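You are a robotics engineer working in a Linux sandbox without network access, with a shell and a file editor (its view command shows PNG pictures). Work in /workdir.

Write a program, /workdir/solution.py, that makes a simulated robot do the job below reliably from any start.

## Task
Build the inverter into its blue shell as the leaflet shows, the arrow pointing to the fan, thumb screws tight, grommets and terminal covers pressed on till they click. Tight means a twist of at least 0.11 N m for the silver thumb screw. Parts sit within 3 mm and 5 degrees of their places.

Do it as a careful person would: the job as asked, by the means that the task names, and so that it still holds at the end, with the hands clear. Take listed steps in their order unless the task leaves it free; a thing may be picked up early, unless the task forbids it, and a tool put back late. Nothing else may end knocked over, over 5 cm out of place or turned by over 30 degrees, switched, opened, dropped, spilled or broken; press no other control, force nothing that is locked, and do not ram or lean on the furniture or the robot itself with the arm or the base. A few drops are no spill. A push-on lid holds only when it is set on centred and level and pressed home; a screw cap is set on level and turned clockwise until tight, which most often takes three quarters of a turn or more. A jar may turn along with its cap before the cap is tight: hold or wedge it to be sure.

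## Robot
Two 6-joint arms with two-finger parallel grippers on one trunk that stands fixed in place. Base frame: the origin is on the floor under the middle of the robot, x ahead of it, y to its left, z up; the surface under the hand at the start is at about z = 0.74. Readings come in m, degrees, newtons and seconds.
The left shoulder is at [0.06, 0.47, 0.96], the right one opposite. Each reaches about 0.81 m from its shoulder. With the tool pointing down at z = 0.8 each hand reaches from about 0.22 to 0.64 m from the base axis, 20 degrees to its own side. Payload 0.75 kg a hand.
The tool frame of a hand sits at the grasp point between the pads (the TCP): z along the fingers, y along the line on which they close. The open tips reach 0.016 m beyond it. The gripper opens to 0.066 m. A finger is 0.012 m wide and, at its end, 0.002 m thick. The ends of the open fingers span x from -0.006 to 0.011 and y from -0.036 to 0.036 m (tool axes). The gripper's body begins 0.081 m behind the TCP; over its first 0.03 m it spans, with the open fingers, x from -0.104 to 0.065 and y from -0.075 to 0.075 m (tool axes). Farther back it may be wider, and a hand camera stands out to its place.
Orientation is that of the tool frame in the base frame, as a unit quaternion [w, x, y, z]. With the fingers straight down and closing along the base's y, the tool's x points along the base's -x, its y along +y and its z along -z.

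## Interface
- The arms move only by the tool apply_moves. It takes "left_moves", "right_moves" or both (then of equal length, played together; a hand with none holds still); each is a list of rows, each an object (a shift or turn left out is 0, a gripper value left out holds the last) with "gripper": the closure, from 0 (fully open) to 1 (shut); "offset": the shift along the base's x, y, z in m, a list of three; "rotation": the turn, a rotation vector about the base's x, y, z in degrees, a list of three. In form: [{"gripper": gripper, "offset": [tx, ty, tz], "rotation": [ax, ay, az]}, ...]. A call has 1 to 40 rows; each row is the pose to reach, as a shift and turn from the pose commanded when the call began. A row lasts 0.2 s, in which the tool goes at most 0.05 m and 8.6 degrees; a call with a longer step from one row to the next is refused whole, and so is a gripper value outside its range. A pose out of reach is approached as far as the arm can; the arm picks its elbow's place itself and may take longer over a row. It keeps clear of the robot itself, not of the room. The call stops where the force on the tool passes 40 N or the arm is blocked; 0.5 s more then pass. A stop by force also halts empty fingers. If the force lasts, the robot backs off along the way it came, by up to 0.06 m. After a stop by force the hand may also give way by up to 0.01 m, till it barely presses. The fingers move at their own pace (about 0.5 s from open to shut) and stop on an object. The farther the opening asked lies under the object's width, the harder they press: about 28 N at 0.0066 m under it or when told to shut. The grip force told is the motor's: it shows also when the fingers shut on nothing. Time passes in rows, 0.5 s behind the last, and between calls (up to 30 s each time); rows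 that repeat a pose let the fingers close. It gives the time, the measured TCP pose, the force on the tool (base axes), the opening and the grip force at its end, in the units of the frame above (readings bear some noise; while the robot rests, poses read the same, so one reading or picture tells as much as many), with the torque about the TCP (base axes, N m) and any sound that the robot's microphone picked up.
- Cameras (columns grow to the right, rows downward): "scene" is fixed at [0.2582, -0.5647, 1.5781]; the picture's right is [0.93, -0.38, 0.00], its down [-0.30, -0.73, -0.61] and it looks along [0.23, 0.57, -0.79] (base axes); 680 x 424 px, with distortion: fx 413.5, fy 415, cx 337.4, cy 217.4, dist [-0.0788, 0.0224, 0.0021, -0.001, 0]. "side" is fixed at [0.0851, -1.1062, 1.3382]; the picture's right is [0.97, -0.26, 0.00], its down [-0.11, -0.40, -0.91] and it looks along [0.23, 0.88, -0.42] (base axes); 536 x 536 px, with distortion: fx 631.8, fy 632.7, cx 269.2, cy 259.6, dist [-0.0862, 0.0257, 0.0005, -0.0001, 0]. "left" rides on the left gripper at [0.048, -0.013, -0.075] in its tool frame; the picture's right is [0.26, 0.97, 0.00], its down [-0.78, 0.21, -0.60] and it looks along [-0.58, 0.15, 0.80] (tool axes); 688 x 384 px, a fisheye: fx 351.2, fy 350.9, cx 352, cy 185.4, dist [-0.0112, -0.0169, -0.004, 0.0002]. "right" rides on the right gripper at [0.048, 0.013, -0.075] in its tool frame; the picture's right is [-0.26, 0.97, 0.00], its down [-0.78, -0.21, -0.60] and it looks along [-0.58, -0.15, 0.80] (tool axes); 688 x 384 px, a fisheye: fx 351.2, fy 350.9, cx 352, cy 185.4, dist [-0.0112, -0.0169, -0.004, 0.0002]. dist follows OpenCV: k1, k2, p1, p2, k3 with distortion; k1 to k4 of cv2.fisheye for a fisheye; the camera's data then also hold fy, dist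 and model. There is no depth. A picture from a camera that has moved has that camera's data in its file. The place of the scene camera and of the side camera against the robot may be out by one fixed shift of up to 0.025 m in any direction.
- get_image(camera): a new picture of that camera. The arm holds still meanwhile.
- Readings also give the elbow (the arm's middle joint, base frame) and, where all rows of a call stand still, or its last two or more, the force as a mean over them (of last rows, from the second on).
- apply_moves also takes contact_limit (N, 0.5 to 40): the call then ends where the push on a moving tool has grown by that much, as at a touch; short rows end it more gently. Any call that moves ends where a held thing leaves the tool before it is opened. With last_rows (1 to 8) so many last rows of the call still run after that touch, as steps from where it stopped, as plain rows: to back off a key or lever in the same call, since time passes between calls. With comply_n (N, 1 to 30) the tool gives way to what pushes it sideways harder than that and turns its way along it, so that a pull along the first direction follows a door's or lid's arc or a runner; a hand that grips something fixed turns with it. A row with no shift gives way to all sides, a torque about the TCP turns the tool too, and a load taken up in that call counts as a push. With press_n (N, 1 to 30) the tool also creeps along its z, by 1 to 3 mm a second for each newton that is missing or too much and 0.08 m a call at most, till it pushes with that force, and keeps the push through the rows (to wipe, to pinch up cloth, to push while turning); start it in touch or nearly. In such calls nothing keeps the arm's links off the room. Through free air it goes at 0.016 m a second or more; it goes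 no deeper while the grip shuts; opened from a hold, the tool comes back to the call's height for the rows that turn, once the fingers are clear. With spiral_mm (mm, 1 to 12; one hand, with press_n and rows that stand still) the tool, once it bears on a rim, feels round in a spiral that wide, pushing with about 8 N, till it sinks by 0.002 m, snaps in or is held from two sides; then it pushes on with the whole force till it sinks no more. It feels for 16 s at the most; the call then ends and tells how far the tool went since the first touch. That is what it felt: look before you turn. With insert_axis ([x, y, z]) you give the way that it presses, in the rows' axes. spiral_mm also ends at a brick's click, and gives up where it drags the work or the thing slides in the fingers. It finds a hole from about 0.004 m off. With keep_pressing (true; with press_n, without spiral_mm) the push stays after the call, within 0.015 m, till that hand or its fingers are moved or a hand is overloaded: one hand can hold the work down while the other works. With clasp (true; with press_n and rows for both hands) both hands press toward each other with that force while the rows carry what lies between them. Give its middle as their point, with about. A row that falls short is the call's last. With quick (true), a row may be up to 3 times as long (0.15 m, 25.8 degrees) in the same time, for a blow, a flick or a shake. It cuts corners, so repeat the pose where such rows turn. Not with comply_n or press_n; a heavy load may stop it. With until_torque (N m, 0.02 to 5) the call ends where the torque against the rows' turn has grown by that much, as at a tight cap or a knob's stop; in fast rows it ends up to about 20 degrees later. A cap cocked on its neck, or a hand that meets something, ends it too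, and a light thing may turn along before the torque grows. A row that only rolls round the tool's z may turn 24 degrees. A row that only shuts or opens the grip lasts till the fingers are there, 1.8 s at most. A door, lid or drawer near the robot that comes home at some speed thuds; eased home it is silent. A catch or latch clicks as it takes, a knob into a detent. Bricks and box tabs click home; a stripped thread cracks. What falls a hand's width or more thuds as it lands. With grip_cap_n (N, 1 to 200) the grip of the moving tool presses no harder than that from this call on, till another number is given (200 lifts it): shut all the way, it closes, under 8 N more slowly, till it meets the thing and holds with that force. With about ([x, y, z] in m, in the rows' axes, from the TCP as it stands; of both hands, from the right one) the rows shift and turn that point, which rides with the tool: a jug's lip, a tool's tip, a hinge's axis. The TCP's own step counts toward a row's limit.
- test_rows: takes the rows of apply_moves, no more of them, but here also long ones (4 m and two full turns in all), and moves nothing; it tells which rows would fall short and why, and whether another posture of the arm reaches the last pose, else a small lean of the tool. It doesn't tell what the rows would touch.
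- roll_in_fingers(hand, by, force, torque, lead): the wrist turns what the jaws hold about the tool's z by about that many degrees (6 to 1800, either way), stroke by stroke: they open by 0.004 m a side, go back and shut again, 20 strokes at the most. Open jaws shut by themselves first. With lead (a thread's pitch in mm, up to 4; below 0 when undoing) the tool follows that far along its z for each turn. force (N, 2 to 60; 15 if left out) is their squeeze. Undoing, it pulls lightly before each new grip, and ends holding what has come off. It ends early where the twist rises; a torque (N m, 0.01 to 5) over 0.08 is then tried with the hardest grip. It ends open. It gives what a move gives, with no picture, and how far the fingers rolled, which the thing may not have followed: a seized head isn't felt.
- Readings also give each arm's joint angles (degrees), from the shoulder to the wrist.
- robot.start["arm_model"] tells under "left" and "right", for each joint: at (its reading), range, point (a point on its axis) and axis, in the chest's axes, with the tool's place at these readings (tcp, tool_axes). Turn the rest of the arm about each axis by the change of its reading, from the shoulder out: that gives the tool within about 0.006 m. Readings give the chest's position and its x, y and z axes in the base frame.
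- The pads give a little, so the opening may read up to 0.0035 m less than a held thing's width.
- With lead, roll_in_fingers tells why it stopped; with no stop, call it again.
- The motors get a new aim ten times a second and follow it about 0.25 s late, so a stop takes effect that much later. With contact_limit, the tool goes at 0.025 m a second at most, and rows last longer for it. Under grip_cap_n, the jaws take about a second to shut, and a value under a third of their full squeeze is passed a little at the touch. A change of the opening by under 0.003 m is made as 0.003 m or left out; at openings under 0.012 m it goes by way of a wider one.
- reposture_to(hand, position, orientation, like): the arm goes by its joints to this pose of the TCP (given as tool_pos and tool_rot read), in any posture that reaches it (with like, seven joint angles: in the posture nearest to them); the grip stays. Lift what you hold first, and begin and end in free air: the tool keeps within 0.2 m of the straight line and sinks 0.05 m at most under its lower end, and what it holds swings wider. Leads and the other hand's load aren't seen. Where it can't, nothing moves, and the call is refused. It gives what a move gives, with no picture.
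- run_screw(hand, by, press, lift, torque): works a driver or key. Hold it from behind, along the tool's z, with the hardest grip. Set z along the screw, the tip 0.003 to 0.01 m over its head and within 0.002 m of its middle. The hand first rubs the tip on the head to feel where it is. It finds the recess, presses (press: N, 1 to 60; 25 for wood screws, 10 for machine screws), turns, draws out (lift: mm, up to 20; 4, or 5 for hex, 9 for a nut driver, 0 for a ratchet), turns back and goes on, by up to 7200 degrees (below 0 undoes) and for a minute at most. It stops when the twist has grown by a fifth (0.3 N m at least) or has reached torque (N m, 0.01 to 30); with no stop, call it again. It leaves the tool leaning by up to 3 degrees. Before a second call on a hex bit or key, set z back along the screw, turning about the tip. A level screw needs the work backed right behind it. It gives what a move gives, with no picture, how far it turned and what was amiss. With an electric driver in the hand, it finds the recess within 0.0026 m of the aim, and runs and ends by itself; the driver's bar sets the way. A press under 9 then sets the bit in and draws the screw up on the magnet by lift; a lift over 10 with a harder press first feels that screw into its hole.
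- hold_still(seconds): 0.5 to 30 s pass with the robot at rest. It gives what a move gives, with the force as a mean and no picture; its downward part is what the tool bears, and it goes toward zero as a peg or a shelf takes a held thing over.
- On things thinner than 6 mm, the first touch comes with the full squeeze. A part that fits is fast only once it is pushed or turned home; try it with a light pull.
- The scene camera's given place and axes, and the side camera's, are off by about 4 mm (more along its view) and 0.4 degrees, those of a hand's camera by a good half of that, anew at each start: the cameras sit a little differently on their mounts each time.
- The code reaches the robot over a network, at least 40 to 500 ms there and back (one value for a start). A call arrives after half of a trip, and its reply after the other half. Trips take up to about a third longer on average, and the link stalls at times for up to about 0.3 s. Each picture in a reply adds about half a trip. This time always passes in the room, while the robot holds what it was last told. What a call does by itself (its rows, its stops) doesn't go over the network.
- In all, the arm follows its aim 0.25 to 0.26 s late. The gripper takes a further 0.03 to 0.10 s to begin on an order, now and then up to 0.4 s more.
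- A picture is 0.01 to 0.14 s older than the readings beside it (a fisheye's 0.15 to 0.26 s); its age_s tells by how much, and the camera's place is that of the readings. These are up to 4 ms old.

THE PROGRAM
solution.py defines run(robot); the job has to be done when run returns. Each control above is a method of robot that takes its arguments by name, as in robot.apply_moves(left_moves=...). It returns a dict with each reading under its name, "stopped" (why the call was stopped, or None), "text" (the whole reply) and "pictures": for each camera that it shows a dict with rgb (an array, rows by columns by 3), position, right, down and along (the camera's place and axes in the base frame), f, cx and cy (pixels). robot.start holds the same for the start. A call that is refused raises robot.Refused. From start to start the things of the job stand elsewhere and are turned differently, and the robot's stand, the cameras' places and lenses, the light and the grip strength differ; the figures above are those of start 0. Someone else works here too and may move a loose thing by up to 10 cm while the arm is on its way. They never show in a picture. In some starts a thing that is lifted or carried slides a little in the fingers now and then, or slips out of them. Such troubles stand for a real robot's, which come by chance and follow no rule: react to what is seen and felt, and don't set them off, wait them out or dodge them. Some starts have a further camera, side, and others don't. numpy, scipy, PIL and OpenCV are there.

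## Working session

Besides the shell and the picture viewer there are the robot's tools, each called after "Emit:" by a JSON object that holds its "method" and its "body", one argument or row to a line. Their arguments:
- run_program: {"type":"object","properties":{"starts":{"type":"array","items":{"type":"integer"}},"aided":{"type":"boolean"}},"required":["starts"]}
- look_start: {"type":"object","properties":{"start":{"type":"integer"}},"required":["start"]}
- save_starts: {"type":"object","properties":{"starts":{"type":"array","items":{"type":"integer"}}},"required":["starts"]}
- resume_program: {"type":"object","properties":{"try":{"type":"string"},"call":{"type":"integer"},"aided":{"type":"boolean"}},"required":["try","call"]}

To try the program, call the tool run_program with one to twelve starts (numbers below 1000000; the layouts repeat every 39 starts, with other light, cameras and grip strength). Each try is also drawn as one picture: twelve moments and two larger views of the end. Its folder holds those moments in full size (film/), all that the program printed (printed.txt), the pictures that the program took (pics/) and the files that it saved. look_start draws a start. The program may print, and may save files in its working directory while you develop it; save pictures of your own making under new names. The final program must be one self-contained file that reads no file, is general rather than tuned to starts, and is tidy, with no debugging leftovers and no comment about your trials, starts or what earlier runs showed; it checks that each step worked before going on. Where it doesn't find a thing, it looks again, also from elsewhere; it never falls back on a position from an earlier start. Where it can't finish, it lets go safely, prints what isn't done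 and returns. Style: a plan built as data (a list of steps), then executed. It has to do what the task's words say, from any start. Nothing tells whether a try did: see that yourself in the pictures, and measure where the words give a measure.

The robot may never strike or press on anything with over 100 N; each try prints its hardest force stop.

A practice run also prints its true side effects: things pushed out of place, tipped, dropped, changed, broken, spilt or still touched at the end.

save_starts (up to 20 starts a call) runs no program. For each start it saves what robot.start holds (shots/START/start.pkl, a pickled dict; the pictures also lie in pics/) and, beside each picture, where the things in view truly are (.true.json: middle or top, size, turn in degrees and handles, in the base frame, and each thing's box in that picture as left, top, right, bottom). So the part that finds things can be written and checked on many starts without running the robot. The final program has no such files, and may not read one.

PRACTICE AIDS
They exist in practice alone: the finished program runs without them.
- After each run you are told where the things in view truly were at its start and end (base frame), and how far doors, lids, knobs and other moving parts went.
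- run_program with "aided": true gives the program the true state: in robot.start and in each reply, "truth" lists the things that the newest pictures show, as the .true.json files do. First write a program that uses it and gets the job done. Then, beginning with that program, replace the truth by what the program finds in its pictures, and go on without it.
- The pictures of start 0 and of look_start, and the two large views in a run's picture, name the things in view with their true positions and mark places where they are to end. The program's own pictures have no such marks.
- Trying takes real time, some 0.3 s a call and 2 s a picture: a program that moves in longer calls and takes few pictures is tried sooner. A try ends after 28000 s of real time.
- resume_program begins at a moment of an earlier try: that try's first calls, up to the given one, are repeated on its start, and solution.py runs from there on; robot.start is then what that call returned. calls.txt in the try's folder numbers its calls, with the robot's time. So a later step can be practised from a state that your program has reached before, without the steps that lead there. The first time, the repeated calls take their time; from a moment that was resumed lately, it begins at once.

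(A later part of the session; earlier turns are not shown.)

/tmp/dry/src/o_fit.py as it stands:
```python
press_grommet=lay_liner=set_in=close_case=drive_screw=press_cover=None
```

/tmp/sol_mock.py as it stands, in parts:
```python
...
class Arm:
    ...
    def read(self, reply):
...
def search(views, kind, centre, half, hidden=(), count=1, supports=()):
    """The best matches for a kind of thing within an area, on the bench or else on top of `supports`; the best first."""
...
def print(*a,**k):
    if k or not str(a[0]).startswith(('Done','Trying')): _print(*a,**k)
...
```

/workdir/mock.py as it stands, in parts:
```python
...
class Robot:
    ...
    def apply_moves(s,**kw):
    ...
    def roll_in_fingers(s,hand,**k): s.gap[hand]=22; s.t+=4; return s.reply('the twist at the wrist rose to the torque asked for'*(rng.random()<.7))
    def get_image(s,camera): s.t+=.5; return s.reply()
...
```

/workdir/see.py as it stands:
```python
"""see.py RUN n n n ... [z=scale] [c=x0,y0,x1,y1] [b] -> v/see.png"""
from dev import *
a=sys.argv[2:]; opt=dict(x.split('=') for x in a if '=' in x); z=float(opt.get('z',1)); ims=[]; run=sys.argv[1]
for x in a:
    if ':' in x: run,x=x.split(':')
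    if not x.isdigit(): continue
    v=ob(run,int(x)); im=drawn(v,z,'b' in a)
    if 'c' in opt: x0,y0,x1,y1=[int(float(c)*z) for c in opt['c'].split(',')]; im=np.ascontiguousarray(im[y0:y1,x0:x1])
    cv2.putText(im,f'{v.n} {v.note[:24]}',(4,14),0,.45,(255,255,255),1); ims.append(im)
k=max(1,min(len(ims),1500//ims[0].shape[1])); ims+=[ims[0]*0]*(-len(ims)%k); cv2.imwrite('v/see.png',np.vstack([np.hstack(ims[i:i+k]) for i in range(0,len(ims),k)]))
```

```bash
cd /workdir; python see.py 048_start117 235 236 240 241
```

```text
(no output)
```

View /workdir/v/see.png

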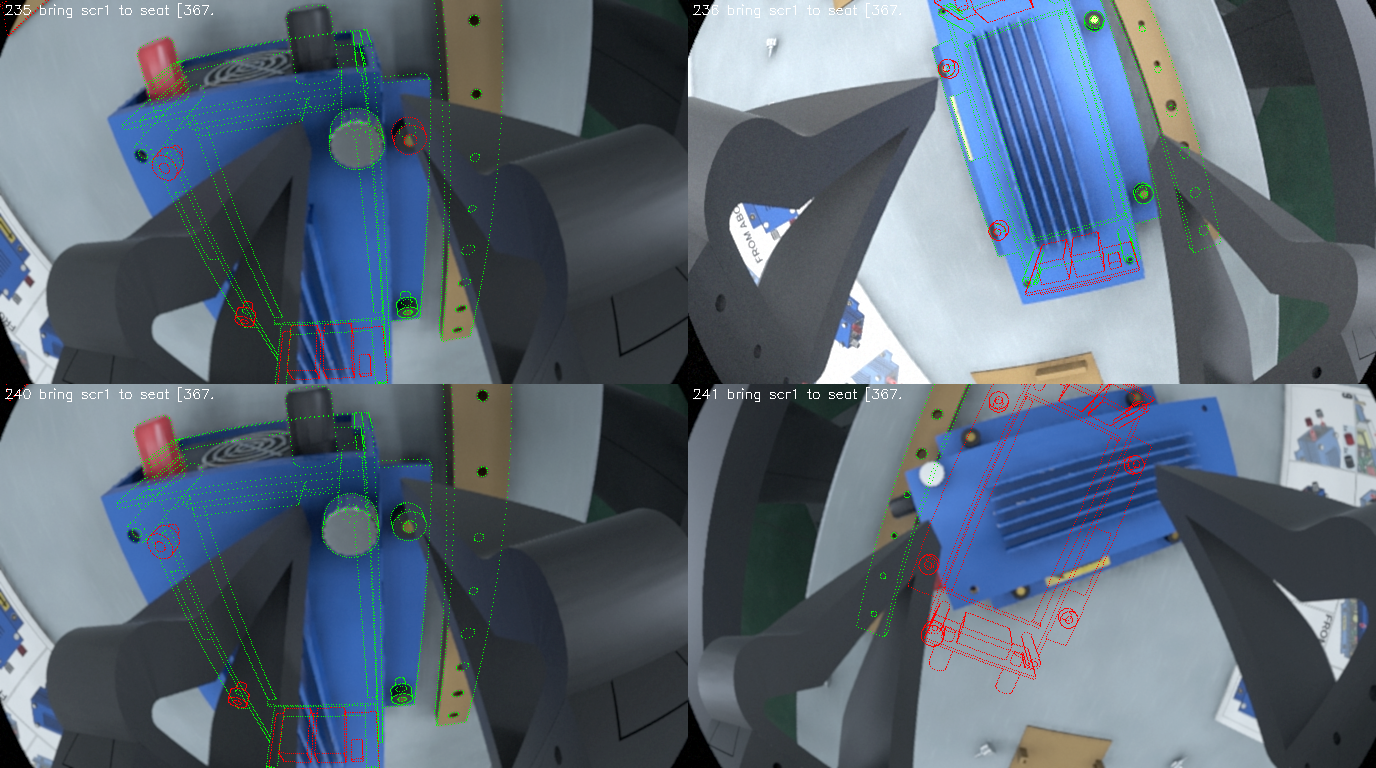

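```bash
cd /workdir; grep -l "left the tool.*tighten" runs/0[34]*/log.txt | tr '\n' ' '; grep -h "left the tool.*tighten" runs/0[34]*/log.txt | sed -E 's/.*@ //; s/ < carry.*//' | sort | uniq -c; cat > /tmp/roll.py <<'E'
import glob,re,collections
C=collections.Counter()
for d in sorted(glob.glob('runs/04[4-8]_start*')):
    L=[l.split() for l in open(d+'/calls.txt') if l[0].isdigit()]
    log=open(d+'/log.txt').read()
    out=[]
    for a,b in zip(L,L[1:]):
        if b[-1]=='roll_in_fingers':
            m=re.search(r'!! %s (.*)'%re.escape(b[1]),log); t=m[1] if m else ''
            out.append('%.0f:%s%s'%(float(b[1])-float(a[1]),'/'.join(re.findall(r'(?:rolled|strokes): (\d+)',t)),'' if 'rose to the torque' in t else 'x'))
    print(d[5:],' '.join(out))
E
python /tmp/roll.py
```

```text
runs/035_start1/log.txt runs/035_start3/log.txt runs/035_start6/log.txt runs/035_start9/log.txt runs/038_start2/log.txt runs/040_start12/log.txt runs/040_start14/log.txt runs/040_start21/log.txt runs/040_start25/log.txt runs/040_start3/log.txt runs/040_start33/log.txt runs/040_start7/log.txt runs/041_start25/log.txt runs/048_start117/log.txt runs/048_start129/log.txt       2 play < relax < wind < tighten
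      1 play < steer < glide < draw_back < tighten
     26 play < wind < tighten
      6 play < wind < tighten < secure
044_start43 
044_start49 11:7/2 12:5/2 15:50/2 12:5/2
044_start54 
044_start56 13:29/2 13:33/2 26:110/3x 12:13/2
044_start60 12:20/2 14:44/2 11:5/2 12:30/2
044_start62 52:25/1x 12:20/2 11:13/2 11:0/2
044_start66 12:13/2 12:20/2 11:0/2 14:21/2
044_start68 12:0/2 13:24/2 12:11/2 14:55/2
044_start70 26:20/2 12:16/2 12:0/2 11:12/2
044_start73 12:25/2 17:5/2 11:0/2 12:20/2
044_start75 12:21/2 11:0/2 12:15/2 13:32/2
044_start76 11:13/2 18:37/2 13:38/2 16:0/2
045_start56 
046_start66 
047_start101 11:13/2 16:35/1x 14:29/2 12:20/2 13:33/2
047_start103 
047_start104 12:0/2 12:15/2 13:20/2 14:28/2
047_start107 13:21/2 11:15/2 31:5/2 11:5/2
047_start114 11:8/2 51:91/2x 16:5/2 12:5/2 12:5/2
047_start115 
047_start82 11:13/2 13:32/2 11:15/2 15:57/2
047_start84 12:16/2 15:39/2 11:15/2 24:29/2
047_start88 
047_start91 
047_start95 13:20/2 12:5/2 12:30/2
047_start99 
048_start117 46:0/2 46:25/2 7:120/2x 7:120/2x 12:20/2 13:25/2 12:15/2
048_start118 12:8/2 11:0/2 14:46/2 14:33/2
048_start119 12:15/2 12:11/2 11:0/2 29:120/4x 12:0/2
048_start120 11:12/2 12:5/2 14:26/2 12:0/2
048_start122 24:43/2 11:0/2 12:13/2 18:35/2
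048_start124 12:20/2 12:20/2 12:5/2 11:0/2
048_start125 22:30/2 11:0/2
048_start126 12:18/2 12:25/2 13:21/2 11:12/2
048_start128 12:0/2 13:21/2 20:46/2 11:12/2
048_start129 11:0/2 12:25/2 12:20/2
048_start131 11:12/2 12:20/2 16:64/2 13:18/2
048_start133 12:5/2 14:59/2 12:21/2 13:26/2
```

```bash
cd /workdir; grep -h "fingers rolled" runs/04[4-8]*/log.txt | grep -v "rose to the torque" | cut -c1-200; cat > solution.py <<'E'
def run(robot):
    def show(tag, r):
        extra = [l for l in r['text'].split('\n') if l and not l.startswith(('time', 'left_', 'right_', 'left joints', 'right joints', 'chest', 'stops so far', 'truth'))]
        print(tag, r['time'], r['right_finger_gap'], r['right_grasp_force'], r['right_contact_force'], r['right_moment'], r['right_tool_pos'], r['right_joint angles'], ' | '.join(extra)[:200])
    show('start', robot.start)
    show('roll', robot.roll_in_fingers(hand='right', by=120, force=30, torque=.125, lead=.5))
    robot.get_image(camera='right')
    show('grip', robot.apply_moves(right_moves=[{'gripper': 1 - 28 / 66, 'offset': [0, 0, 0], 'rotation': [0, 0, 0]}] * 2))
    robot.get_image(camera='right')
    show('hold', robot.hold_still(seconds=1))
    show('up', robot.apply_moves(right_moves=[{'offset': [0, 0, 0.002 * k]} for k in range(1, 5)]))
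    robot.get_image(camera='right')
E
```

```text
   !! 2846.3 fingers rolled: 110.0 | strokes: 3 | stopped: the grip shut on nothing
   !! 2130.4 fingers rolled: 25.0 | strokes: 1 | stopped: the grip shut on nothing
   !! 1896.4 fingers rolled: 35.0 | strokes: 1 | stopped: the grip shut on nothing
   !! 2006.9 stopped: the force on the tool changed by as much as was asked; the commanded pose is now the measured one | fingers rolled: 91.0 | strokes: 2
   !! 2088.7 fingers rolled: 120.0 | strokes: 2
   !! 2160.6 fingers rolled: 120.0 | strokes: 2
   !! 2457.1 fingers rolled: 120.0 | strokes: 4
```

Emit:
{"method": "resume_program", "body": {
  "try": "048_start117",
  "call": 856,
  "aided": true
}}

```text
start 117: the program ran to its end; ended at 1659 s after 7 calls; force stops 0; side effects: none; picture: runs/049_start117/film.png
truly, at the start (base frame, m): blue lower shell middle [0.477, 0.053, 0.769], turned -45.0 degrees; pale green insulating liner middle [0.475, 0.295, 0.758], turned -90.0 degrees; tested circuit board middle [0.352, 0.29, 0.764], turned 5.0 degrees; pink thermal pad middle [0.56, 0.295, 0.758], turned -90.0 degrees; blue finned upper shell middle [0.344, -0.252, 0.761], turned -90.0 degrees; black fan end middle [0.52, -0.199, 0.771], turned 180.0 degrees; black outlet end middle [0.52, -0.27, 0.77], turned 0.0 degrees; black rubber grommet middle [0.395, 0.423, 0.749], turned 57.0 degrees; silver thumb screw middle [0.439, -0.211, 0.747], turned -124.0 degrees; black rubber grommet middle [0.27, -0.141, 0.749], turned 172.0 degrees; silver thumb screw middle [0.264, -0.187, 0.747], turned -174.0 degrees; black rubber grommet middle [0.273, 0.22, 0.749], turned 153.0 degrees; silver thumb screw middle [0.673, -0.188, 0.747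], turned 66.0 degrees; black rubber grommet middle [0.309, 0.071, 0.754], turned 85.0 degrees; silver thumb screw middle [0.598, -0.126, 0.747], turned 60.0 degrees; black terminal cover middle [0.645, -0.267, 0.749], turned -41.0 degrees
truly, at the end (base frame, m): blue lower shell middle [0.408, 0.018, 0.769], turned 87.0 degrees; pale green insulating liner middle [0.409, 0.017, 0.745], turned -93.0 degrees; tested circuit board middle [0.409, 0.017, 0.771], turned 177.0 degrees; pink thermal pad middle [0.378, -0.005, 0.797], turned 87.0 degrees; blue finned upper shell middle [0.409, 0.018, 0.791], turned 87.0 degrees; black fan end middle [0.402, -0.099, 0.771], turned -3.0 degrees; black outlet end middle [0.414, 0.123, 0.77], turned 177.0 degrees; black rubber grommet middle [0.465, -0.056, 0.75], turned 142.0 degrees; silver thumb screw middle [0.439, -0.211, 0.747], turned -124.0 degrees; black rubber grommet middle [0.351, 0.091, 0.75], turned 166.0 degrees; silver thumb screw middle [0.264, -0.187, 0.747], turned -174.0 degrees; black rubber grommet middle [0.343, -0.049, 0.75], turned 59.0 degrees; silver thumb screw middle [0.673, -0.188, 0.747], turned 66.0 degrees; black rubber grommet middle [0.473, 0.084, 0.75], turned -34.0 degrees; silver thumb screw middle [0.365, -0.081, 0.803], turned -84.0 degrees; black terminal cover middle [0.645, -0.267, 0.749], turned -41.0 degrees
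start 1629.4 0.0133 33.3 [1.3, 3.0, 0.0] [-0.28, -0.05, 0.0] [0.364, -0.0777, 0.8192] [52.8, 38.2, 0.0, 79.6, -1.5, 62.6, -49.8] 
roll 1654.5 0.0657 0.0 [0.3, 1.1, -0.5] [-0.13, 0.2, 0.0] [0.3654, -0.0781, 0.8191] [52.9, 38.1, 0.0, 79.8, -2.1, 62.1, -32.3] fingers rolled: 5.0 | strokes: 2 | stopped: the twist at the wrist rose to the torque asked for
grip 1655.9 0.0277 0.1 [-0.3, -0.3, 0.2] [-0.09, 0.02, 0.01] [0.3652, -0.0779, 0.8191] [52.9, 38.1, 0.0, 79.8, -2.0, 62.1, -32.3] 
hold 1657.7 0.0277 0.1 [0.3, -1.1, 0.8] [-0.11, 0.02, 0.0] [0.3652, -0.0778, 0.8191] [52.9, 38.1, 0.0, 79.8, -2.0, 62.1, -32.3] 
up 1659.1 0.0277 0.0 [-1.9, -1.7, -2.9] [0.15, -0.16, 0.0] [0.3633, -0.0799, 0.8192] [52.9, 38.1, 0.0, 79.8, -2.0, 63.0, -32.3]
```

```bash
cd /workdir; cat > solution.py <<'E'
def run(robot):
    def show(tag, r):
        extra = [l for l in r['text'].split('\n') if l and not l.startswith(('time', 'left_', 'right_', 'left joints', 'right joints', 'chest', 'stops so far', 'truth'))]
        print(tag, r['time'], r['right_finger_gap'], r['right_grasp_force'], r['right_moment'], r['right_tool_pos'], r['right_joint angles'][-1], ' | '.join(extra)[:200])
    def grip(g): return robot.apply_moves(right_moves=[{'gripper': 1 - g / 66, 'offset': [0, 0, 0], 'rotation': [0, 0, 0]}] * 2)
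    def roll(): show('roll', robot.roll_in_fingers(hand='right', by=120, force=30, torque=.125, lead=.5))
    def spin(a): show('spin', robot.apply_moves(right_moves=[{'rotation': [0, 0, a * k / 4]} for k in (1, 2, 3, 4, 4)]))
    show('start', robot.start)
    show('open', grip(28)); spin(-50); roll(); robot.get_image(camera='right')
    show('open', grip(28)); grip(0); roll(); robot.get_image(camera='right')
    show('open', grip(28)); grip(0); show('nolead', robot.roll_in_fingers(hand='right', by=120, force=30, torque=.125))
    show('open', grip(28)); show('nolead', robot.roll_in_fingers(hand='right', by=30, force=30, torque=.125))
E
```

```text
(no output)
```

Emit:
{"method": "resume_program", "body": {
  "try": "048_start117",
  "call": 856,
  "aided": false
}}

```text
start 117: the program ran to its end; ended at 1659 s after 13 calls; force stops 0; side effects: cs screw is still touched; picture: runs/050_start117/film.png
truly, at the start (base frame, m): blue lower shell middle [0.477, 0.053, 0.769], turned -45.0 degrees; pale green insulating liner middle [0.475, 0.295, 0.758], turned -90.0 degrees; tested circuit board middle [0.352, 0.29, 0.764], turned 5.0 degrees; pink thermal pad middle [0.56, 0.295, 0.758], turned -90.0 degrees; blue finned upper shell middle [0.344, -0.252, 0.761], turned -90.0 degrees; black fan end middle [0.52, -0.199, 0.771], turned 180.0 degrees; black outlet end middle [0.52, -0.27, 0.77], turned 0.0 degrees; black rubber grommet middle [0.395, 0.423, 0.749], turned 57.0 degrees; silver thumb screw middle [0.439, -0.211, 0.747], turned -124.0 degrees; black rubber grommet middle [0.27, -0.141, 0.749], turned 172.0 degrees; silver thumb screw middle [0.264, -0.187, 0.747], turned -174.0 degrees; black rubber grommet middle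 [0.273, 0.22, 0.749], turned 153.0 degrees; silver thumb screw middle [0.673, -0.188, 0.747], turned 66.0 degrees; black rubber grommet middle [0.309, 0.071, 0.754], turned 85.0 degrees; silver thumb screw middle [0.598, -0.126, 0.747], turned 60.0 degrees; black terminal cover middle [0.645, -0.267, 0.749], turned -41.0 degrees
truly, at the end (base frame, m): blue lower shell middle [0.408, 0.017, 0.769], turned 87.0 degrees; blue finned upper shell middle [0.408, 0.018, 0.791], turned 86.0 degrees; black fan end middle [0.401, -0.099, 0.771], turned -3.0 degrees; black outlet end middle [0.414, 0.123, 0.77], turned 177.0 degrees; silver thumb screw middle [0.439, -0.211, 0.747], turned -124.0 degrees; black rubber grommet middle [0.351, 0.091, 0.75], turned 166.0 degrees; silver thumb screw middle [0.264, -0.187, 0.747], turned -174.0 degrees; black rubber grommet middle [0.343, -0.049, 0.75], turned 59.0 degrees; silver thumb screw middle [0.673, -0.188, 0.747], turned 66.0 degrees; silver thumb screw middle [0.364, -0.081, 0.803], turned -80.0 degrees; black terminal cover middle [0.645, -0.267, 0.749], turned -41.0 degrees; red terminal cover middle [0.453, -0.401, 0.749], turned -15.0 degrees; leaflet middle [0.759, 0.096, 0.873], turned -83.0 degrees
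start 1629.4 0.0133 33.3 [-0.28, -0.05, 0.0] [0.364, -0.0777, 0.8192] -49.8 
open 1630.6 0.0281 0.0 [-0.16, 0.06, -0.03] [0.3637, -0.0774, 0.8193] -49.9 
spin 1632.3 0.0281 0.1 [0.2, -0.06, -0.01] [0.3653, -0.0763, 0.828] 0.8 
roll 1646.3 0.0 26.0 [0.03, 0.02, 0.0] [0.3671, -0.076, 0.8286] 38.4 fingers rolled: 0.0 | strokes: 1 | stopped: the grip shut on nothing
open 1647.7 0.0281 0.1 [0.09, -0.08, 0.03] [0.3669, -0.076, 0.8287] 38.4 
roll 1651.0 0.0 26.1 [0.13, -0.15, 0.0] [0.3668, -0.0757, 0.8288] 38.4 fingers rolled: 0.0 | strokes: 0 | stopped: the jaws are shut, and hold nothing
open 1652.4 0.0281 0.0 [0.09, -0.13, 0.05] [0.3667, -0.0757, 0.8287] 38.4 
nolead 1655.8 0.0 25.8 [0.09, -0.01, 0.0] [0.3663, -0.0749, 0.8287] 38.5 fingers rolled: 0.0 | strokes: 0 | stopped: the jaws are shut, and hold nothing
open 1657.0 0.0281 0.0 [0.09, -0.11, 0.02] [0.3663, -0.075, 0.8288] 38.4 
nolead 1659.1 0.0 25.3 [0.08, -0.17, 0.02] [0.3661, -0.0749, 0.8287] 38.4 fingers rolled: 0.0 | strokes: 0 | stopped: the jaws are shut, and hold nothing
```

```bash
cd /workdir && wc -l src/*.py && diff -rq src old/src_048; cat src/o_fit.py
```

```text
   129 src/a_geom.py
   127 src/b_model.py
   130 src/c_view.py
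   141 src/d_fit.py
   274 src/e_parts.py
    58 src/f_arm.py
   170 src/g_world.py
   273 src/h_arm.py
   216 src/i_cell.py
   160 src/j_find.py
   162 src/k_survey.py
   250 src/l_ways.py
   178 src/m_stance.py
   454 src/n_skill.py
   295 src/o_fit.py
    61 src/p_plan.py
    85 src/q_run.py
  3163 total


# ---------------------------------------------------------------- building parts in

LINER_LEAN = shift(y=-0.034) @ turn(X, 6) @ shift(y=0.034)  # leaves room for a finger between the liner and the wall
GRIP_PUSH, POKE_PUSH = 25, 60  # N, as asked for; a part slips in the fingers beyond the first
LID_HOLE = Face(2.6, 0, hole=True)
HEAD = shift(z=0.01) @ turn(X, 180)
STROKE, LAST_STROKE = 280, 100  # degrees
FIRM, TIGHT = 0.05, 0.125  # N m: the rise of the twist that ends a stroke, and what a screw must bear
PITCH = 0.5 * MM


def set_in(berth):
    berth.insert()
    berth.let_go()


def slide_in(berth):
    """There is little room for the fingers to open beside the board."""
    berth.insert()
    berth.let_go(berth.leg.grasp.width + 8)


def check_fit(berth):
    """A part that does not sit right counts as loose again."""
    berth.confirm()
    if not berth.home:
        berth.thing.seat = None
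        raise Trouble("the %s does not sit right" % berth.thing.name)


def review(cell, thing):
    """Check once more on a part that lies loose in its seat."""
    thing.loosen(thing.leeway([3, 3, 0], [0, 0, 4]))
    thing.berth.arm = cell.look_at(thing.middle, 0.17, thing).arm
    check_fit(thing.berth)


def lay_liner(berth):
    berth.lean = LINER_LEAN
    berth.approach()
    berth.enter(berth.entry.heights[0])
    berth.arm.glide(berth.goal(0), pace=0.003, free=False)
    berth.rub(1, 2)
    berth.let_go(5)


def check_liner(berth):
    berth.cell.look_at(berth.thing.middle, 0.2, berth.thing)
    berth.confirm()
    berth.thing.watched = False


def lid_offsets(cell):
    """How far the upper shell's holes lie off their posts at two opposite corners, in the case's axes."""
    case, offsets = cell.one(LOWER), []
    for a in (1, -1):
        for b in (a, -a, a):
            post = shift(a * 0.101, b * 0.0375, 0.0609)
            with suppress(Blind):
                view = cell.look_at((case.pose @ post)[:3, 3], 0.14, cell.one(UPPER))
                fit = fit_shape(view, LID_HOLE, case.pose @ post, doubt([2, 2, 0.01], 0.01), (10, 6, 4, 2, 2))
                if fit.cover > 0.7:
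                    expected = apply(inv(fit.T), (case.pose @ post)[:3, 3]) * (1, 1, 0)
                    bore = find_bore(view, fit.T, (case.pose @ post)[:3, 3])
                    offsets.append(-expected - 0.7 * (bore - expected) * (norm(bore - expected) < 1.5 * MM))
                    break
        else:
            raise Trouble("the upper shell's holes are not to be seen")
    return np.array(offsets)


def true_lid(berth):
    """Shift the upper shell until its holes are over the posts. From here on, both shells are measured as one."""
    cell, lid, case = berth.cell, berth.thing, berth.cell.one(LOWER)
    check_fit(berth)
    for allowed in (1.2, 1.4, 1.7, 2.1):
        offsets = lid_offsets(cell)
        off, worst = np.r_[offsets.mean(axis=0), 0, 0, (offsets[0] - offsets[1])[1] / 0.202], np.linalg.norm(offsets, axis=1).max()
        lid.put(case, untwist(off) @ berth.place, doubt([0.3, 0.3, 0.2], [0.3, 0.1, 0.15]))
        if worst < allowed * MM:
            break
        if worst > 3.3 * MM or allowed == 2.1:
            lid.seat = None
            raise Trouble("the upper shell's holes are off the posts")
        arm, grasp = berth.arm, berth.leg.grasp
        close_in(cell, berth.leg._replace(pick=lid.pose))
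        try:
            lid.T = untwist(off) @ berth.place
            arm.settle(case.pose @ shift(z=0.001) @ berth.place, grasped(berth.leg), (0.3, 0.3, 1.0, 1.5, 0.4, 0.2), tries=12)
            arm.relax()
        finally:
            arm.grip(grasp.opening)
            arm.draw_back(0.035)
            lid.put(case, berth.place, lid.play())
    lid.put(case, lid.T, doubt(0, 0))
    case.shape = joined([case, lid])
    for thing in cell.riders(cell.one(BOARD)) + [lid]:
        thing.watched = False


# ---- push fits

@contextmanager
def steadied(berth, T, gap):
    """Have the other hand hold the case if a push from the tool pose T would slide it. Yields how to brace it."""
    cell, helper, case = berth.cell, berth.arm.partner, berth.cell.one(LOWER)
    if not berth.entry.level:
        yield lambda force: None
        return
    if (grasp := steadying(cell, berth.arm, T, gap)[1]) is None:
        raise NoWay("the %s hand cannot hold the case" % helper.side)
    close_in(cell, Leg(case, helper, grasp, case.pose, None, None))
    try:
        hold = helper.lead(helper.q, 0)
        yield lambda force: helper.play([hold + helper.yielding(0.8 * force * berth.axis - min(force, 10) * Z, PINCH)] * 2)
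    finally:
        helper.relax()
        helper.grip(grasp.opening)
        helper.draw_back(0.04)


def press(berth, home, point, most, brace, highest=np.inf):
    """Push a point of the tool towards where it is in the pose `home`, harder and harder, until the part clicks.

    Tells whether it got below the height `highest`; if a light push does not do that, no harder one is tried.
    A part that gets far beyond its place has missed it.
    """
    arm, axis, lowest = berth.arm, berth.axis, -0.011

    def height():
        return axis @ (apply(arm.tool.pose, point) - apply(home, point))

    def push(force, rows):
        aim = arm.lead(arm.reach(pose(height() * axis) @ home), 0) + arm.yielding(-force * axis, point)
        arm.play(aim + arm.tremor(pose(point), 0.5 * MM, rows))

    with suppress(Stopped):
        for force in (8, *range(15, most + 1, 5)):
            brace(force)
            push(force, 4)
            astray = height() < lowest or force > 8 and height() > highest
            if arm.clicked or arm.partner.clicked or astray or norm(arm.force) > 35:
                break
        for share in (0.5, 0):
            push(share * force, 0)
            brace(share * force)
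    berth.clicked = arm.clicked or arm.partner.clicked
    return berth.clicked or lowest < height() < highest


def push_on(berth):
    """Line a part up, and push it on as far as the grip can."""
    berth.approach()
    if not berth.entry.level:
        berth.touch_down()
    berth.arm.clicked = berth.arm.partner.clicked = False
    with steadied(berth, berth.goal(0), berth.opening) as brace:
        for _ in range(2):
            berth.work_in()
            if press(berth, berth.goal(0), berth.lead[:3, 3], GRIP_PUSH, brace, berth.entry.depth + 0.0025):
                berth.release()
                break
            berth.back_out()
        else:
            raise Trouble("the %s does not go in" % berth.thing.name)
    berth.arm.draw_back(0.035)


def poke(berth):
    """Press on a part's end with the shut fingertips."""
    cell, thing = berth.cell, berth.thing
    places, ways = thing.kind.alike(berth.place), thing.kind.pokes
    costs = reach_costs(cell, ways, berth.host.pose @ places)
    costs[:, 1 - cell.arms.index(berth.arm)] += np.inf if berth.entry.level else 1
    vetted = set()
    while (best := np.unravel_index(costs.argmin(), costs.shape)) not in vetted:
        vetted.add(best)
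        at, way = berth.host.pose @ places[best[0]], ways[best[2]]
        costs[best] += crowding(way, at, cell.scenery([thing]), 0.02 * berth.axis)
        if berth.entry.level and np.isfinite(costs[best]):
            costs[best] += steadying(cell, berth.arm, at @ way.T, 0)[0] / 2
    k, side, way = best
    arm, home = cell.arms[side], places[k] @ ways[way].T
    spot = inv(ways[way].T) @ shift(z=thing.kind.shape.high[2])

    def goal(short):
        return pose((berth.off[2] + short) * berth.axis) @ berth.host.pose @ home

    berth.arm, arm.busy = arm, True
    cell.travel(arm, goal(0.012) @ shift(z=-0.02), 0)
    with steadied(berth, goal(0), 0) as brace:
        cell.observe(arm, thing)
        arm.glide(goal(0.006), pace=0.012)
        cell.observe(arm, thing)
        arm.settle(goal(0) @ spot, spot, (1, 1, 1.2, 3, 3, 9), SHORT, tries=5)
        arm.advance(spot, SHORT + MM)
        press(berth, berth.host.pose @ home, spot[:3, 3], POKE_PUSH, brace)
        arm.glide(pose(0.015 * berth.axis) @ arm.tool.pose, pace=0.006, free=False)
    thing.loosen(doubt([0, 0, 4], 0))
    arm.spoilt += [] if berth.clicked else [goal(0)]
    arm.unload()
    arm.draw_back(0.03)
    arm.grip(30)


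def press_home(berth):
    """A part is home once it has clicked, or if three of the hardest pushes have left it in its place."""
    for _ in range(3):
        if not berth.clicked:
            berth.confirm()
            poke(berth)
    if berth.clicked:
        berth.thing.put(berth.host, berth.place, doubt(0.3, [1, 1, 0]))
        berth.cell.observe(berth.arm)
    else:
        berth.confirm()
        if not berth.home:
            raise Trouble("the %s has not clicked" % berth.thing.name)


# ---- screws

def wind(arm, angle):
    """Turn what the fingers hold clockwise, pressing down lightly. Tells whether it grew firm on the way."""
    start = arm.lead(arm.q, 0) + arm.yielding(-2 * Z, PINCH)
    arm.play([start])
    with suppress(Stopped):
        arm.play([start + arm.clockwise * angle] * 3, until_torque=FIRM)
    arm.relax()
    return not arm.aim_known


def bears_twist(arm):
    """Have the wrist try what the fingers hold with the full twist. Tells whether it stood that."""
    arm.read(arm.robot.roll_in_fingers(hand=arm.side, by=120, force=30, torque=TIGHT, lead=PITCH / MM))
    arm.lose_aim()
    return "rose to the torque" in arm.reply["text"]


def take_head(berth, angle):
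    """Wind the open hand back for a stroke, centre it on the screw and shut it. Returns how far it may turn."""
    arm = berth.arm
    arm.regain_aim()
    arm.play([np.r_[arm.aim[:5], -arm.chain.sense * angle / 2]] * 2)
    berth.cell.observe(arm)
    arm.settle(twirl(berth, arm.tool.pose) @ HEAD, HEAD, (0.7, 0.8, 0.8, 1.2, 1.2, 10), tries=6)
    arm.grip(0)
    if not holds(arm, TWIRL):
        raise Trouble("the fingers did not shut on the thumb screw")
    return angle / 2 - arm.chain.sense * arm.q[5]


def twirl(berth, like):
    """The tool's pose on the head of a screw in its post, turned about the vertical like another pose."""
    return pose(berth.thing.pose[:3, 3]) @ turn(Z, heading(like[:3, 0])) @ TWIRL.T


def stand_screw(berth):
    """Put a screw into its post, down to the thread."""
    berth.approach()
    berth.touch_down()
    berth.work_in()
    berth.let_go()


def tighten(berth):
    """Turn a screw, stroke by stroke, until it feels firm and then bears the full twist."""
    cell, screw, firm = berth.cell, berth.thing, False
    poses = spins(pose(screw.pose[:3, 3]), 6) @ TWIRL.T @ shift(z=-0.035)
    costs = np.array([np.minimum(effort(arm, poses), NEVER) + np.isnan(arm.joints_for_all(poses)[:, 0]) for arm in cell.arms])
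    side, k = np.unravel_index(costs.argmin(), costs.shape)
    arm = berth.arm = cell.arms[side]
    over = arm.reach(poses[k])
    cell.travel(arm, arm.pose_at(np.r_[over[:5], -arm.chain.sense * STROKE / 2]), TWIRL.opening)
    for short in (0.014, 0.002):
        view = cell.observe(arm, screw)
        if screw not in view.fits and berth.find_hole(view) is not None:
            screw.lose()
            raise Trouble("the thumb screw is not in its hole")
        arm.glide(twirl(berth, arm.tool.pose) @ shift(z=-short), pace=0.006)
    try:
        for _ in range(18):
            angle = take_head(berth, LAST_STROKE if firm else STROKE)
            if firm and bears_twist(arm):
                return
            firm = not firm and wind(arm, angle)
            arm.grip(TWIRL.opening)
            screw.T = screw.T @ shift(z=-np.clip(berth.off[2], 0, PITCH * angle / 360))
            screw.loosen(doubt([0.25, 0.25, 0.15], 0))
    finally:
        arm.grip(TWIRL.opening)
        arm.draw_back(0.035)
    raise Trouble("the thumb screw does not get tight")
```

```bash
cd /workdir && cat src/l_ways.py
```

```text
# ---------------------------------------------------------------- choosing grasps, and sites at which to change them

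@dataclass(frozen=True)
class Entry:
    """The `heights` at which a part may catch on its way in, and how true its `lead` must be there (`slack`, in mm and degrees).

    It goes in freely to the height `depth`. `rubs` are the forces and reaches with which it may be worked free; after each, it may stop
    higher by `give`. A narrow `hole` is looked for on its own. For a `level` push, the other hand has to hold the case.
    """
    heights: tuple
    hover: float
    lead: np.ndarray
    slack: tuple
    rubs: tuple = ((2, 1.5), (3.5, 2), (5, 2.5), (6.5, 3))
    hole: Face = None
    depth: float = -0.001
    give: float = 0.0004
    level: bool = False


Site = namedtuple("Site", "T fee host entry rest seat", defaults=[None])  # T: a part's pose there; fee: the cost of a stop there on the way
Leg = namedtuple("Leg", "thing arm grasp pick site place opener", defaults=[None])  # pick, place: the part's poses, spun to suit the grasp
FLAT_ENTRY = Entry((0.0,), 0.03, np.eye(4), (3, 3, 1.2, 1.5, 1.5, 8), rubs=())
RACK_ENTRY = Entry((0.013,), 0.025, np.eye(4), (0.6, 0.6, 1.2, 1.5, 1.5, 1.5))
TOPPLING = {SCREW: resting(55, 11.3, 24), PAD: resting(45, 8.5, 24)}  # for a hand that cannot lay them quite flat


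class Floor(Chart):
    """How much free bench there is round each spot."""

    def __init__(self, scenery):
        super().__init__((0.52, 0, TABLE), (0.42, 0.7), 2 * MM)
        free = np.pad(np.ones(np.subtract(self.points.shape[:2], 2), np.uint8), 1)
        for corners in by_height(scenery):
            self.fill(free, corners, 0)
        self.room = cv2.distanceTransform(free, cv2.DIST_L2, 5) * self.step

    def clearance(self, shape, poses):
        """How far a shape keeps from all else in each of many poses."""
        found = []
        for some in np.array_split(poses, 1 + len(poses) // 1000):
            cells = self.cells(shape.footprint @ some[:, :2, :3].transpose(0, 2, 1) + some[:, None, :2, 3]) + 0.5
            found.append(self.room.ravel()[np.ravel_multi_index(cells.astype(int).T, self.room.shape, "clip")].min(axis=0))
        return np.concatenate(found)


def level_poses(xs, ys, yaws):
    poses = np.tile([flat(0, 0, yaw) for yaw in yaws], (len(xs), len(ys), 1, 1, 1))
    poses[..., 0, 3], poses[..., 1, 3] = xs[:, None, None], ys[:, None]
    return poses.reshape(-1, 4, 4)


def under(points, poses, margin):
    """Whether the case in each of many poses comes within a margin of each of some points."""
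    x, y = np.moveaxis(np.abs((points[:, :2] - poses[:, None, :2, 3]) @ poses[:, :2, :2]) - margin, -1, 0)
    return (x < 0.118) & (y < 0.046) | (x < 0.095) & (y < 0.072 - margin / 3)


def in_the_way(cell, points, poses):
    """Whether the case in each of many poses would keep the hands from each of some points. Far off, they come in at a slant."""
    ways = np.array([(arm.chain.shoulder - points) * (1, 1, 0) for arm in cell.arms])
    way = ways[np.linalg.norm(ways, axis=2).argmin(axis=0), np.arange(len(points))]
    slant = np.clip(np.linalg.norm(way, axis=1, keepdims=True) - 0.55, 0, 0.08) * unit(way)
    return under(points, poses, 0.033) | under(points + slant, poses, 0.033)


def reach_costs(cell, grasps, poses):
    """What it costs to work at each pose of a part, for each arm and each grasp."""
    if len(poses) > 1 and len(poses) * len(grasps) > 30000:
        return np.vstack([reach_costs(cell, grasps, some) for some in np.array_split(poses, 2)])
    tools = poses[..., None, :, :] @ np.array([g.T for g in grasps])
    tools[..., 2, 3] += 0.025
    leaning = (np.arccos(np.clip(-tools[..., 2, 2], -1, 1)) / 1.0) ** 2 + np.array([g.cost for g in grasps]) / 2
    return np.stack([effort(arm, tools, np.array([g.weight for g in grasps])) + leaning for arm in cell.arms], axis=-2)


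def slant(grasp):
    """By how many degrees a grasp leans about its closing line; above zero, the camera comes over the part's top."""
    return round(np.degrees(np.arctan2(grasp.T[2, 0], -grasp.T[2, 2])))


def crowding(grasp, at, scenery, out=0.025 * Z, hover=0 * Z):
    """The cost of what stands near the open hand on a part at a pose, and on its ways from there; infinite if it touches.

    The part leaves by `out`, and is brought by way of `hover`.
    """
    T, (jaws, body) = at @ grasp.T, hand(grasp.opening)
    least = 0.006
    for away in (0 * Z, out / 3, out, -0.008 * T[:3, 2], -0.02 * T[:3, 2], -0.04 * T[:3, 2]):
        least = room([jaws], pose(away) @ T, scenery, least)
        if least < 0.0005:
            return np.inf
    behind = min(room([body], pose(away) @ T, scenery, 0.012) for away in (0 * Z, -0.04 * T[:3, 2], hover))
    return np.inf if behind < 0 else ((0.006 - least) / 0.005) ** 2 + ((0.012 - behind) / 0.012) ** 2


def steadying(cell, arm, T, gap):
    """The cost and the grasp by which the other hand best holds the case by its fins while an arm's tool is at T."""
    at, best = cell.one(LOWER).pose, (np.inf, None)
    scenery = cell.scenery() + [(shape, T) for shape, _ in hand(gap)]
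    costs = reach_costs(cell, FIN_GRASPS, at)[cell.arms.index(arm.partner)]
    for k in np.argsort(costs):
        if costs[k] < min(best[0], NEVER) and (cost := costs[k] + crowding(FIN_GRASPS[k], at, scenery)) < best[0]:
            best = cost, FIN_GRASPS[k]
    return best


def thrusting(cell, poses):
    """What it costs each arm to push along the level z of each of many poses. It does that most gently by turning its waist."""
    ways = [unit(np.cross(Z, poses[..., :3, 3] - arm.chain.shoulder)) for arm in cell.arms]
    return np.stack([(np.maximum(0, 0.8 - abs((way * poses[..., :3, 2]).sum(axis=-1))) / 0.25) ** 2 for way in ways], axis=-1)


def roomy(kind, seat):
    """Where the open hand must have room on a part that is built in. The liner is let go with the fingers nearly shut."""
    return shift(z=0.03) @ seat if kind is LINER else seat


def strewn(cell):
    """The small parts that lie about."""
    return [t for t in cell.things if t.kind.small and t.seat is None and not t.lost]


def resting_sites(cell, things, at_once=False):
    """Where a part may be put down on the bench for a while. The outlet end leans on its sockets.

    Small parts can be cleared away for a shell, unless it has to be put down `at_once`; then a small part may also be tipped over.
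    """
    kind, sites = things[0].kind, []
    moving = cell.riders(things[0]) if len(things) == 1 else []
    clearable = strewn(cell) if kind in (LOWER, UPPER) and not at_once else []
    floor, points = Floor(cell.scenery(moving + clearable) + cell.bounds), np.reshape([t.middle for t in clearable], (-1, 3))
    tipped = (kind.small or kind is PAD) and (at_once or kind is not SCREW and any(t.rest and t.rest.T[2, 2] < 0.8 for t in things))
    for rest in kind.fallen if kind in (FAN, OUTLET) else kind.rests[:1] + [TOPPLING.get(kind, kind.rests[-1])] * tipped:
        yaws = [0] if rest.turns == 1 else range(0, 360 if rest.lying else 360 // kind.sides, 30)
        apart = 0.035 if rest.lying else 0.025
        poses = level_poses(np.arange(0.225, 0.66, apart), np.arange(-0.4, 0.41, apart), yaws) @ rest.T
        fees = 2 + rest.lying * (1 + 6 * (at_once and kind is not SCREW)) + 3 * (kind is OUTLET) + 8 * (rest is TOPPLING.get(kind)) + 4 * under(points, poses, 0.025).sum(axis=1)
        sites += [Site(T, fee + max(0, 1 - free / 0.05), cell.bench, FLAT_ENTRY, rest)
                  for T, fee, free in zip(poses, fees, floor.clearance(kind.shape, poses)) if free > 0.012]
    return sites


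class Relay:
    """The ways by which the hands may get one of some like parts from where it lies to other sites, in one leg or more.

    `cost` has a row for each pose at each site, the parts' own sites first, and a column for each arm and grasp.
    """

    def __init__(self, cell, things, sites, slants=(-90, 90), grasps=None):
        self.cell, self.things, self.kind = cell, things, things[0].kind
        sunk = [min(0, headroom([(t.shape, np.eye(4))], t.pose)) for t in things]
        self.sites = [Site(shift(z=-z) @ t.pose, np.inf, None, None, t.rest) for t, z in zip(things, sunk)] + sites
        self.grasps, self.vetted = grasps or self.kind.grasps, set()
        like = {lying: self.kind.alike(np.eye(4), lying) for lying in (False, True)}
        poses = [site.T @ like[bool(site.rest and site.rest.lying)] for site in self.sites]
        counts = [len(p) for p in poses]
        self.poses, self.first = np.vstack(poses), np.cumsum([0] + counts[:-1])
        self.site = np.repeat(np.arange(len(counts)), counts)
        self.fees = np.array([site.fee for site in self.sites])
        cost = reach_costs(cell, self.grasps, self.poses)
        for k, grasp in enumerate(self.grasps):
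            corners = apply(grasp.T, np.vstack([shape.hull for shape, _ in hand(grasp.opening)]))
            cost[(self.poses[:, 2, :3] @ corners.T).min(axis=1) + self.poses[:, 2, 3] < TABLE - 0.0006, :, k] = np.inf
            if not slants[0] <= slant(grasp) <= slants[1]:
                cost[np.repeat([site.rest is None for site in self.sites], counts), :, k] = np.inf
        self.cost, self.openers = cost, {}
        if self.kind in (FAN, OUTLET):
            self.allow_retilt()

    def allow_retilt(self):
        """An end may be taken with another tilt, the `opener`, than that with which it is put in."""
        for k in range(len(self.grasps)):
            self.vet(0, k)
        taking = self.cost[0].copy()
        for side, (k, grasp) in itertools.product((0, 1), enumerate(self.grasps)):
            costs = taking[side] + [3 + abs(slant(g) - slant(grasp)) / 50 if g.T[1, 1] * grasp.T[1, 1] > 0 else np.inf for g in self.grasps]
            if costs.min() < taking[side, k]:
                self.cost[0, side, k], self.openers[0, side, k] = costs.min(), self.grasps[costs.argmin()]

    def vet(self, row, k):
        """Count in what stands in the way of a grasp at a row's pose. Tells whether that had not been done yet."""
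        if (row, k) in self.vetted:
            return False
        self.vetted.add((row, k))
        index, at = self.site[row], self.poses[row]
        site, thing = self.sites[index], self.things[min(index, len(self.things) - 1)]
        scenery = self.cell.scenery(self.cell.riders(thing) if site.host is None or len(self.things) == 1 else ())
        at, out = (roomy(self.kind, at), at[:3, 2]) if site.rest is None else (shift(z=0.002) @ at, Z)
        hover = site.entry.heights[0] + site.entry.hover if site.entry else 0
        tool = self.poses[row] @ self.grasps[k].T
        stops = np.array([pose(-0.003 * out) @ tool, tool @ shift(z=-0.04), pose(max(hover, self.kind.rise) * out) @ tool])
        self.cost[row, :, k] += [np.inf if np.isnan(arm.joints_for_all(stops)).any() else 0 for arm in self.cell.arms]
        crowded = crowding(self.grasps[k], at, scenery, self.kind.rise * out, hover * out)
        if np.isinf(crowded) and site.host is None and self.kind is PAD and site.rest:
            crowded = 6 + crowding(self.grasps[k], shift(z=site.rest.rise * MM) @ at, scenery, self.kind.rise * out)
        self.cost[row, :, k] += crowded
        for side in np.flatnonzero(np.isfinite(self.cost[row, :, k])) if site.entry and site.entry.level else ():
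            held = steadying(self.cell, self.cell.arms[side], tool, self.grasps[k].opening)[0]
            self.cost[row, side, k] += held / 2 + thrusting(self.cell, at)[side]
        return True

    def spread(self):
        """The least costs of getting a part to each row and into each grasp, and whence it comes in each case."""
        cost = self.cost.reshape(len(self.poses), -1)
        at = np.where(np.arange(len(self.sites)) < len(self.things), 0.0, np.inf)
        for _ in range(4):
            taking = at[self.site, None] + cost
            source, held = taking.argmin(axis=0), taking.min(axis=0)
            leaving = held + cost
            column, arrived = leaving.argmin(axis=1), leaving.min(axis=1)
            at = np.minimum(at, np.minimum.reduceat(arrived, self.first) + self.fees)
        return arrived, column, held, source

    def holds(self, vetted):
        """What it costs to have a part in each arm's hand in each grasp."""
        for row, k in np.argwhere(np.isfinite(self.cost[self.site < len(self.things)]).any(axis=1)) if vetted else ():
            self.vet(row, k)
        return self.spread()[2].reshape(2, -1)

    def way(self, prices):
        """The cost and the legs of the best way to a site, given a price for ending at each."""
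        prices = np.r_[np.full(len(self.things), np.inf), prices][self.site]
        for _ in range(1500):
            arrived, column, _, source = self.spread()
            row = (arrived + prices).argmin()
            total, legs = (arrived + prices)[row], []
            while np.isfinite(total) and (not legs or self.site[legs[0][0]] >= len(self.things)):
                if legs:
                    rows = np.flatnonzero(self.site == self.site[legs[0][0]])
                    row = rows[arrived[rows].argmin()]
                legs.insert(0, (source[column[row]], row, *divmod(column[row], len(self.grasps))))
            if not any([self.vet(row, k) for start, end, _, k in legs for row in (start, end)]):
                return total, [Leg(self.things[self.site[legs[0][0]]], self.cell.arms[arm], self.grasps[k], self.poses[start],
                                   self.sites[self.site[end]], self.poses[end], self.openers.get((start, arm, k)))
                               for start, end, arm, k in legs]
        return np.inf, []

    def outlets(self, arm):
        """The legs by which an arm may put down the part that it holds: the easiest one for each sort of site."""
        side, away = self.cell.arms.index(arm), np.linalg.norm((self.poses - self.poses[0])[:, :2, 3], axis=1)
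        prices = self.fees[self.site] + away / 0.15 + in_the_way(self.cell, self.poses[:, :3, 3], self.cell.one(LOWER).pose[None])[0]
        while np.isfinite(total := self.cost[:, side, 0] + prices).any():
            row = total.argmin()
            site = self.sites[self.site[row]]
            if not self.vet(row, 0):
                yield Leg(self.things[0], arm, self.grasps[0], self.poses[0], site, self.poses[row])
                prices[np.array([other.rest is site.rest for other in self.sites])[self.site]] = np.inf
```

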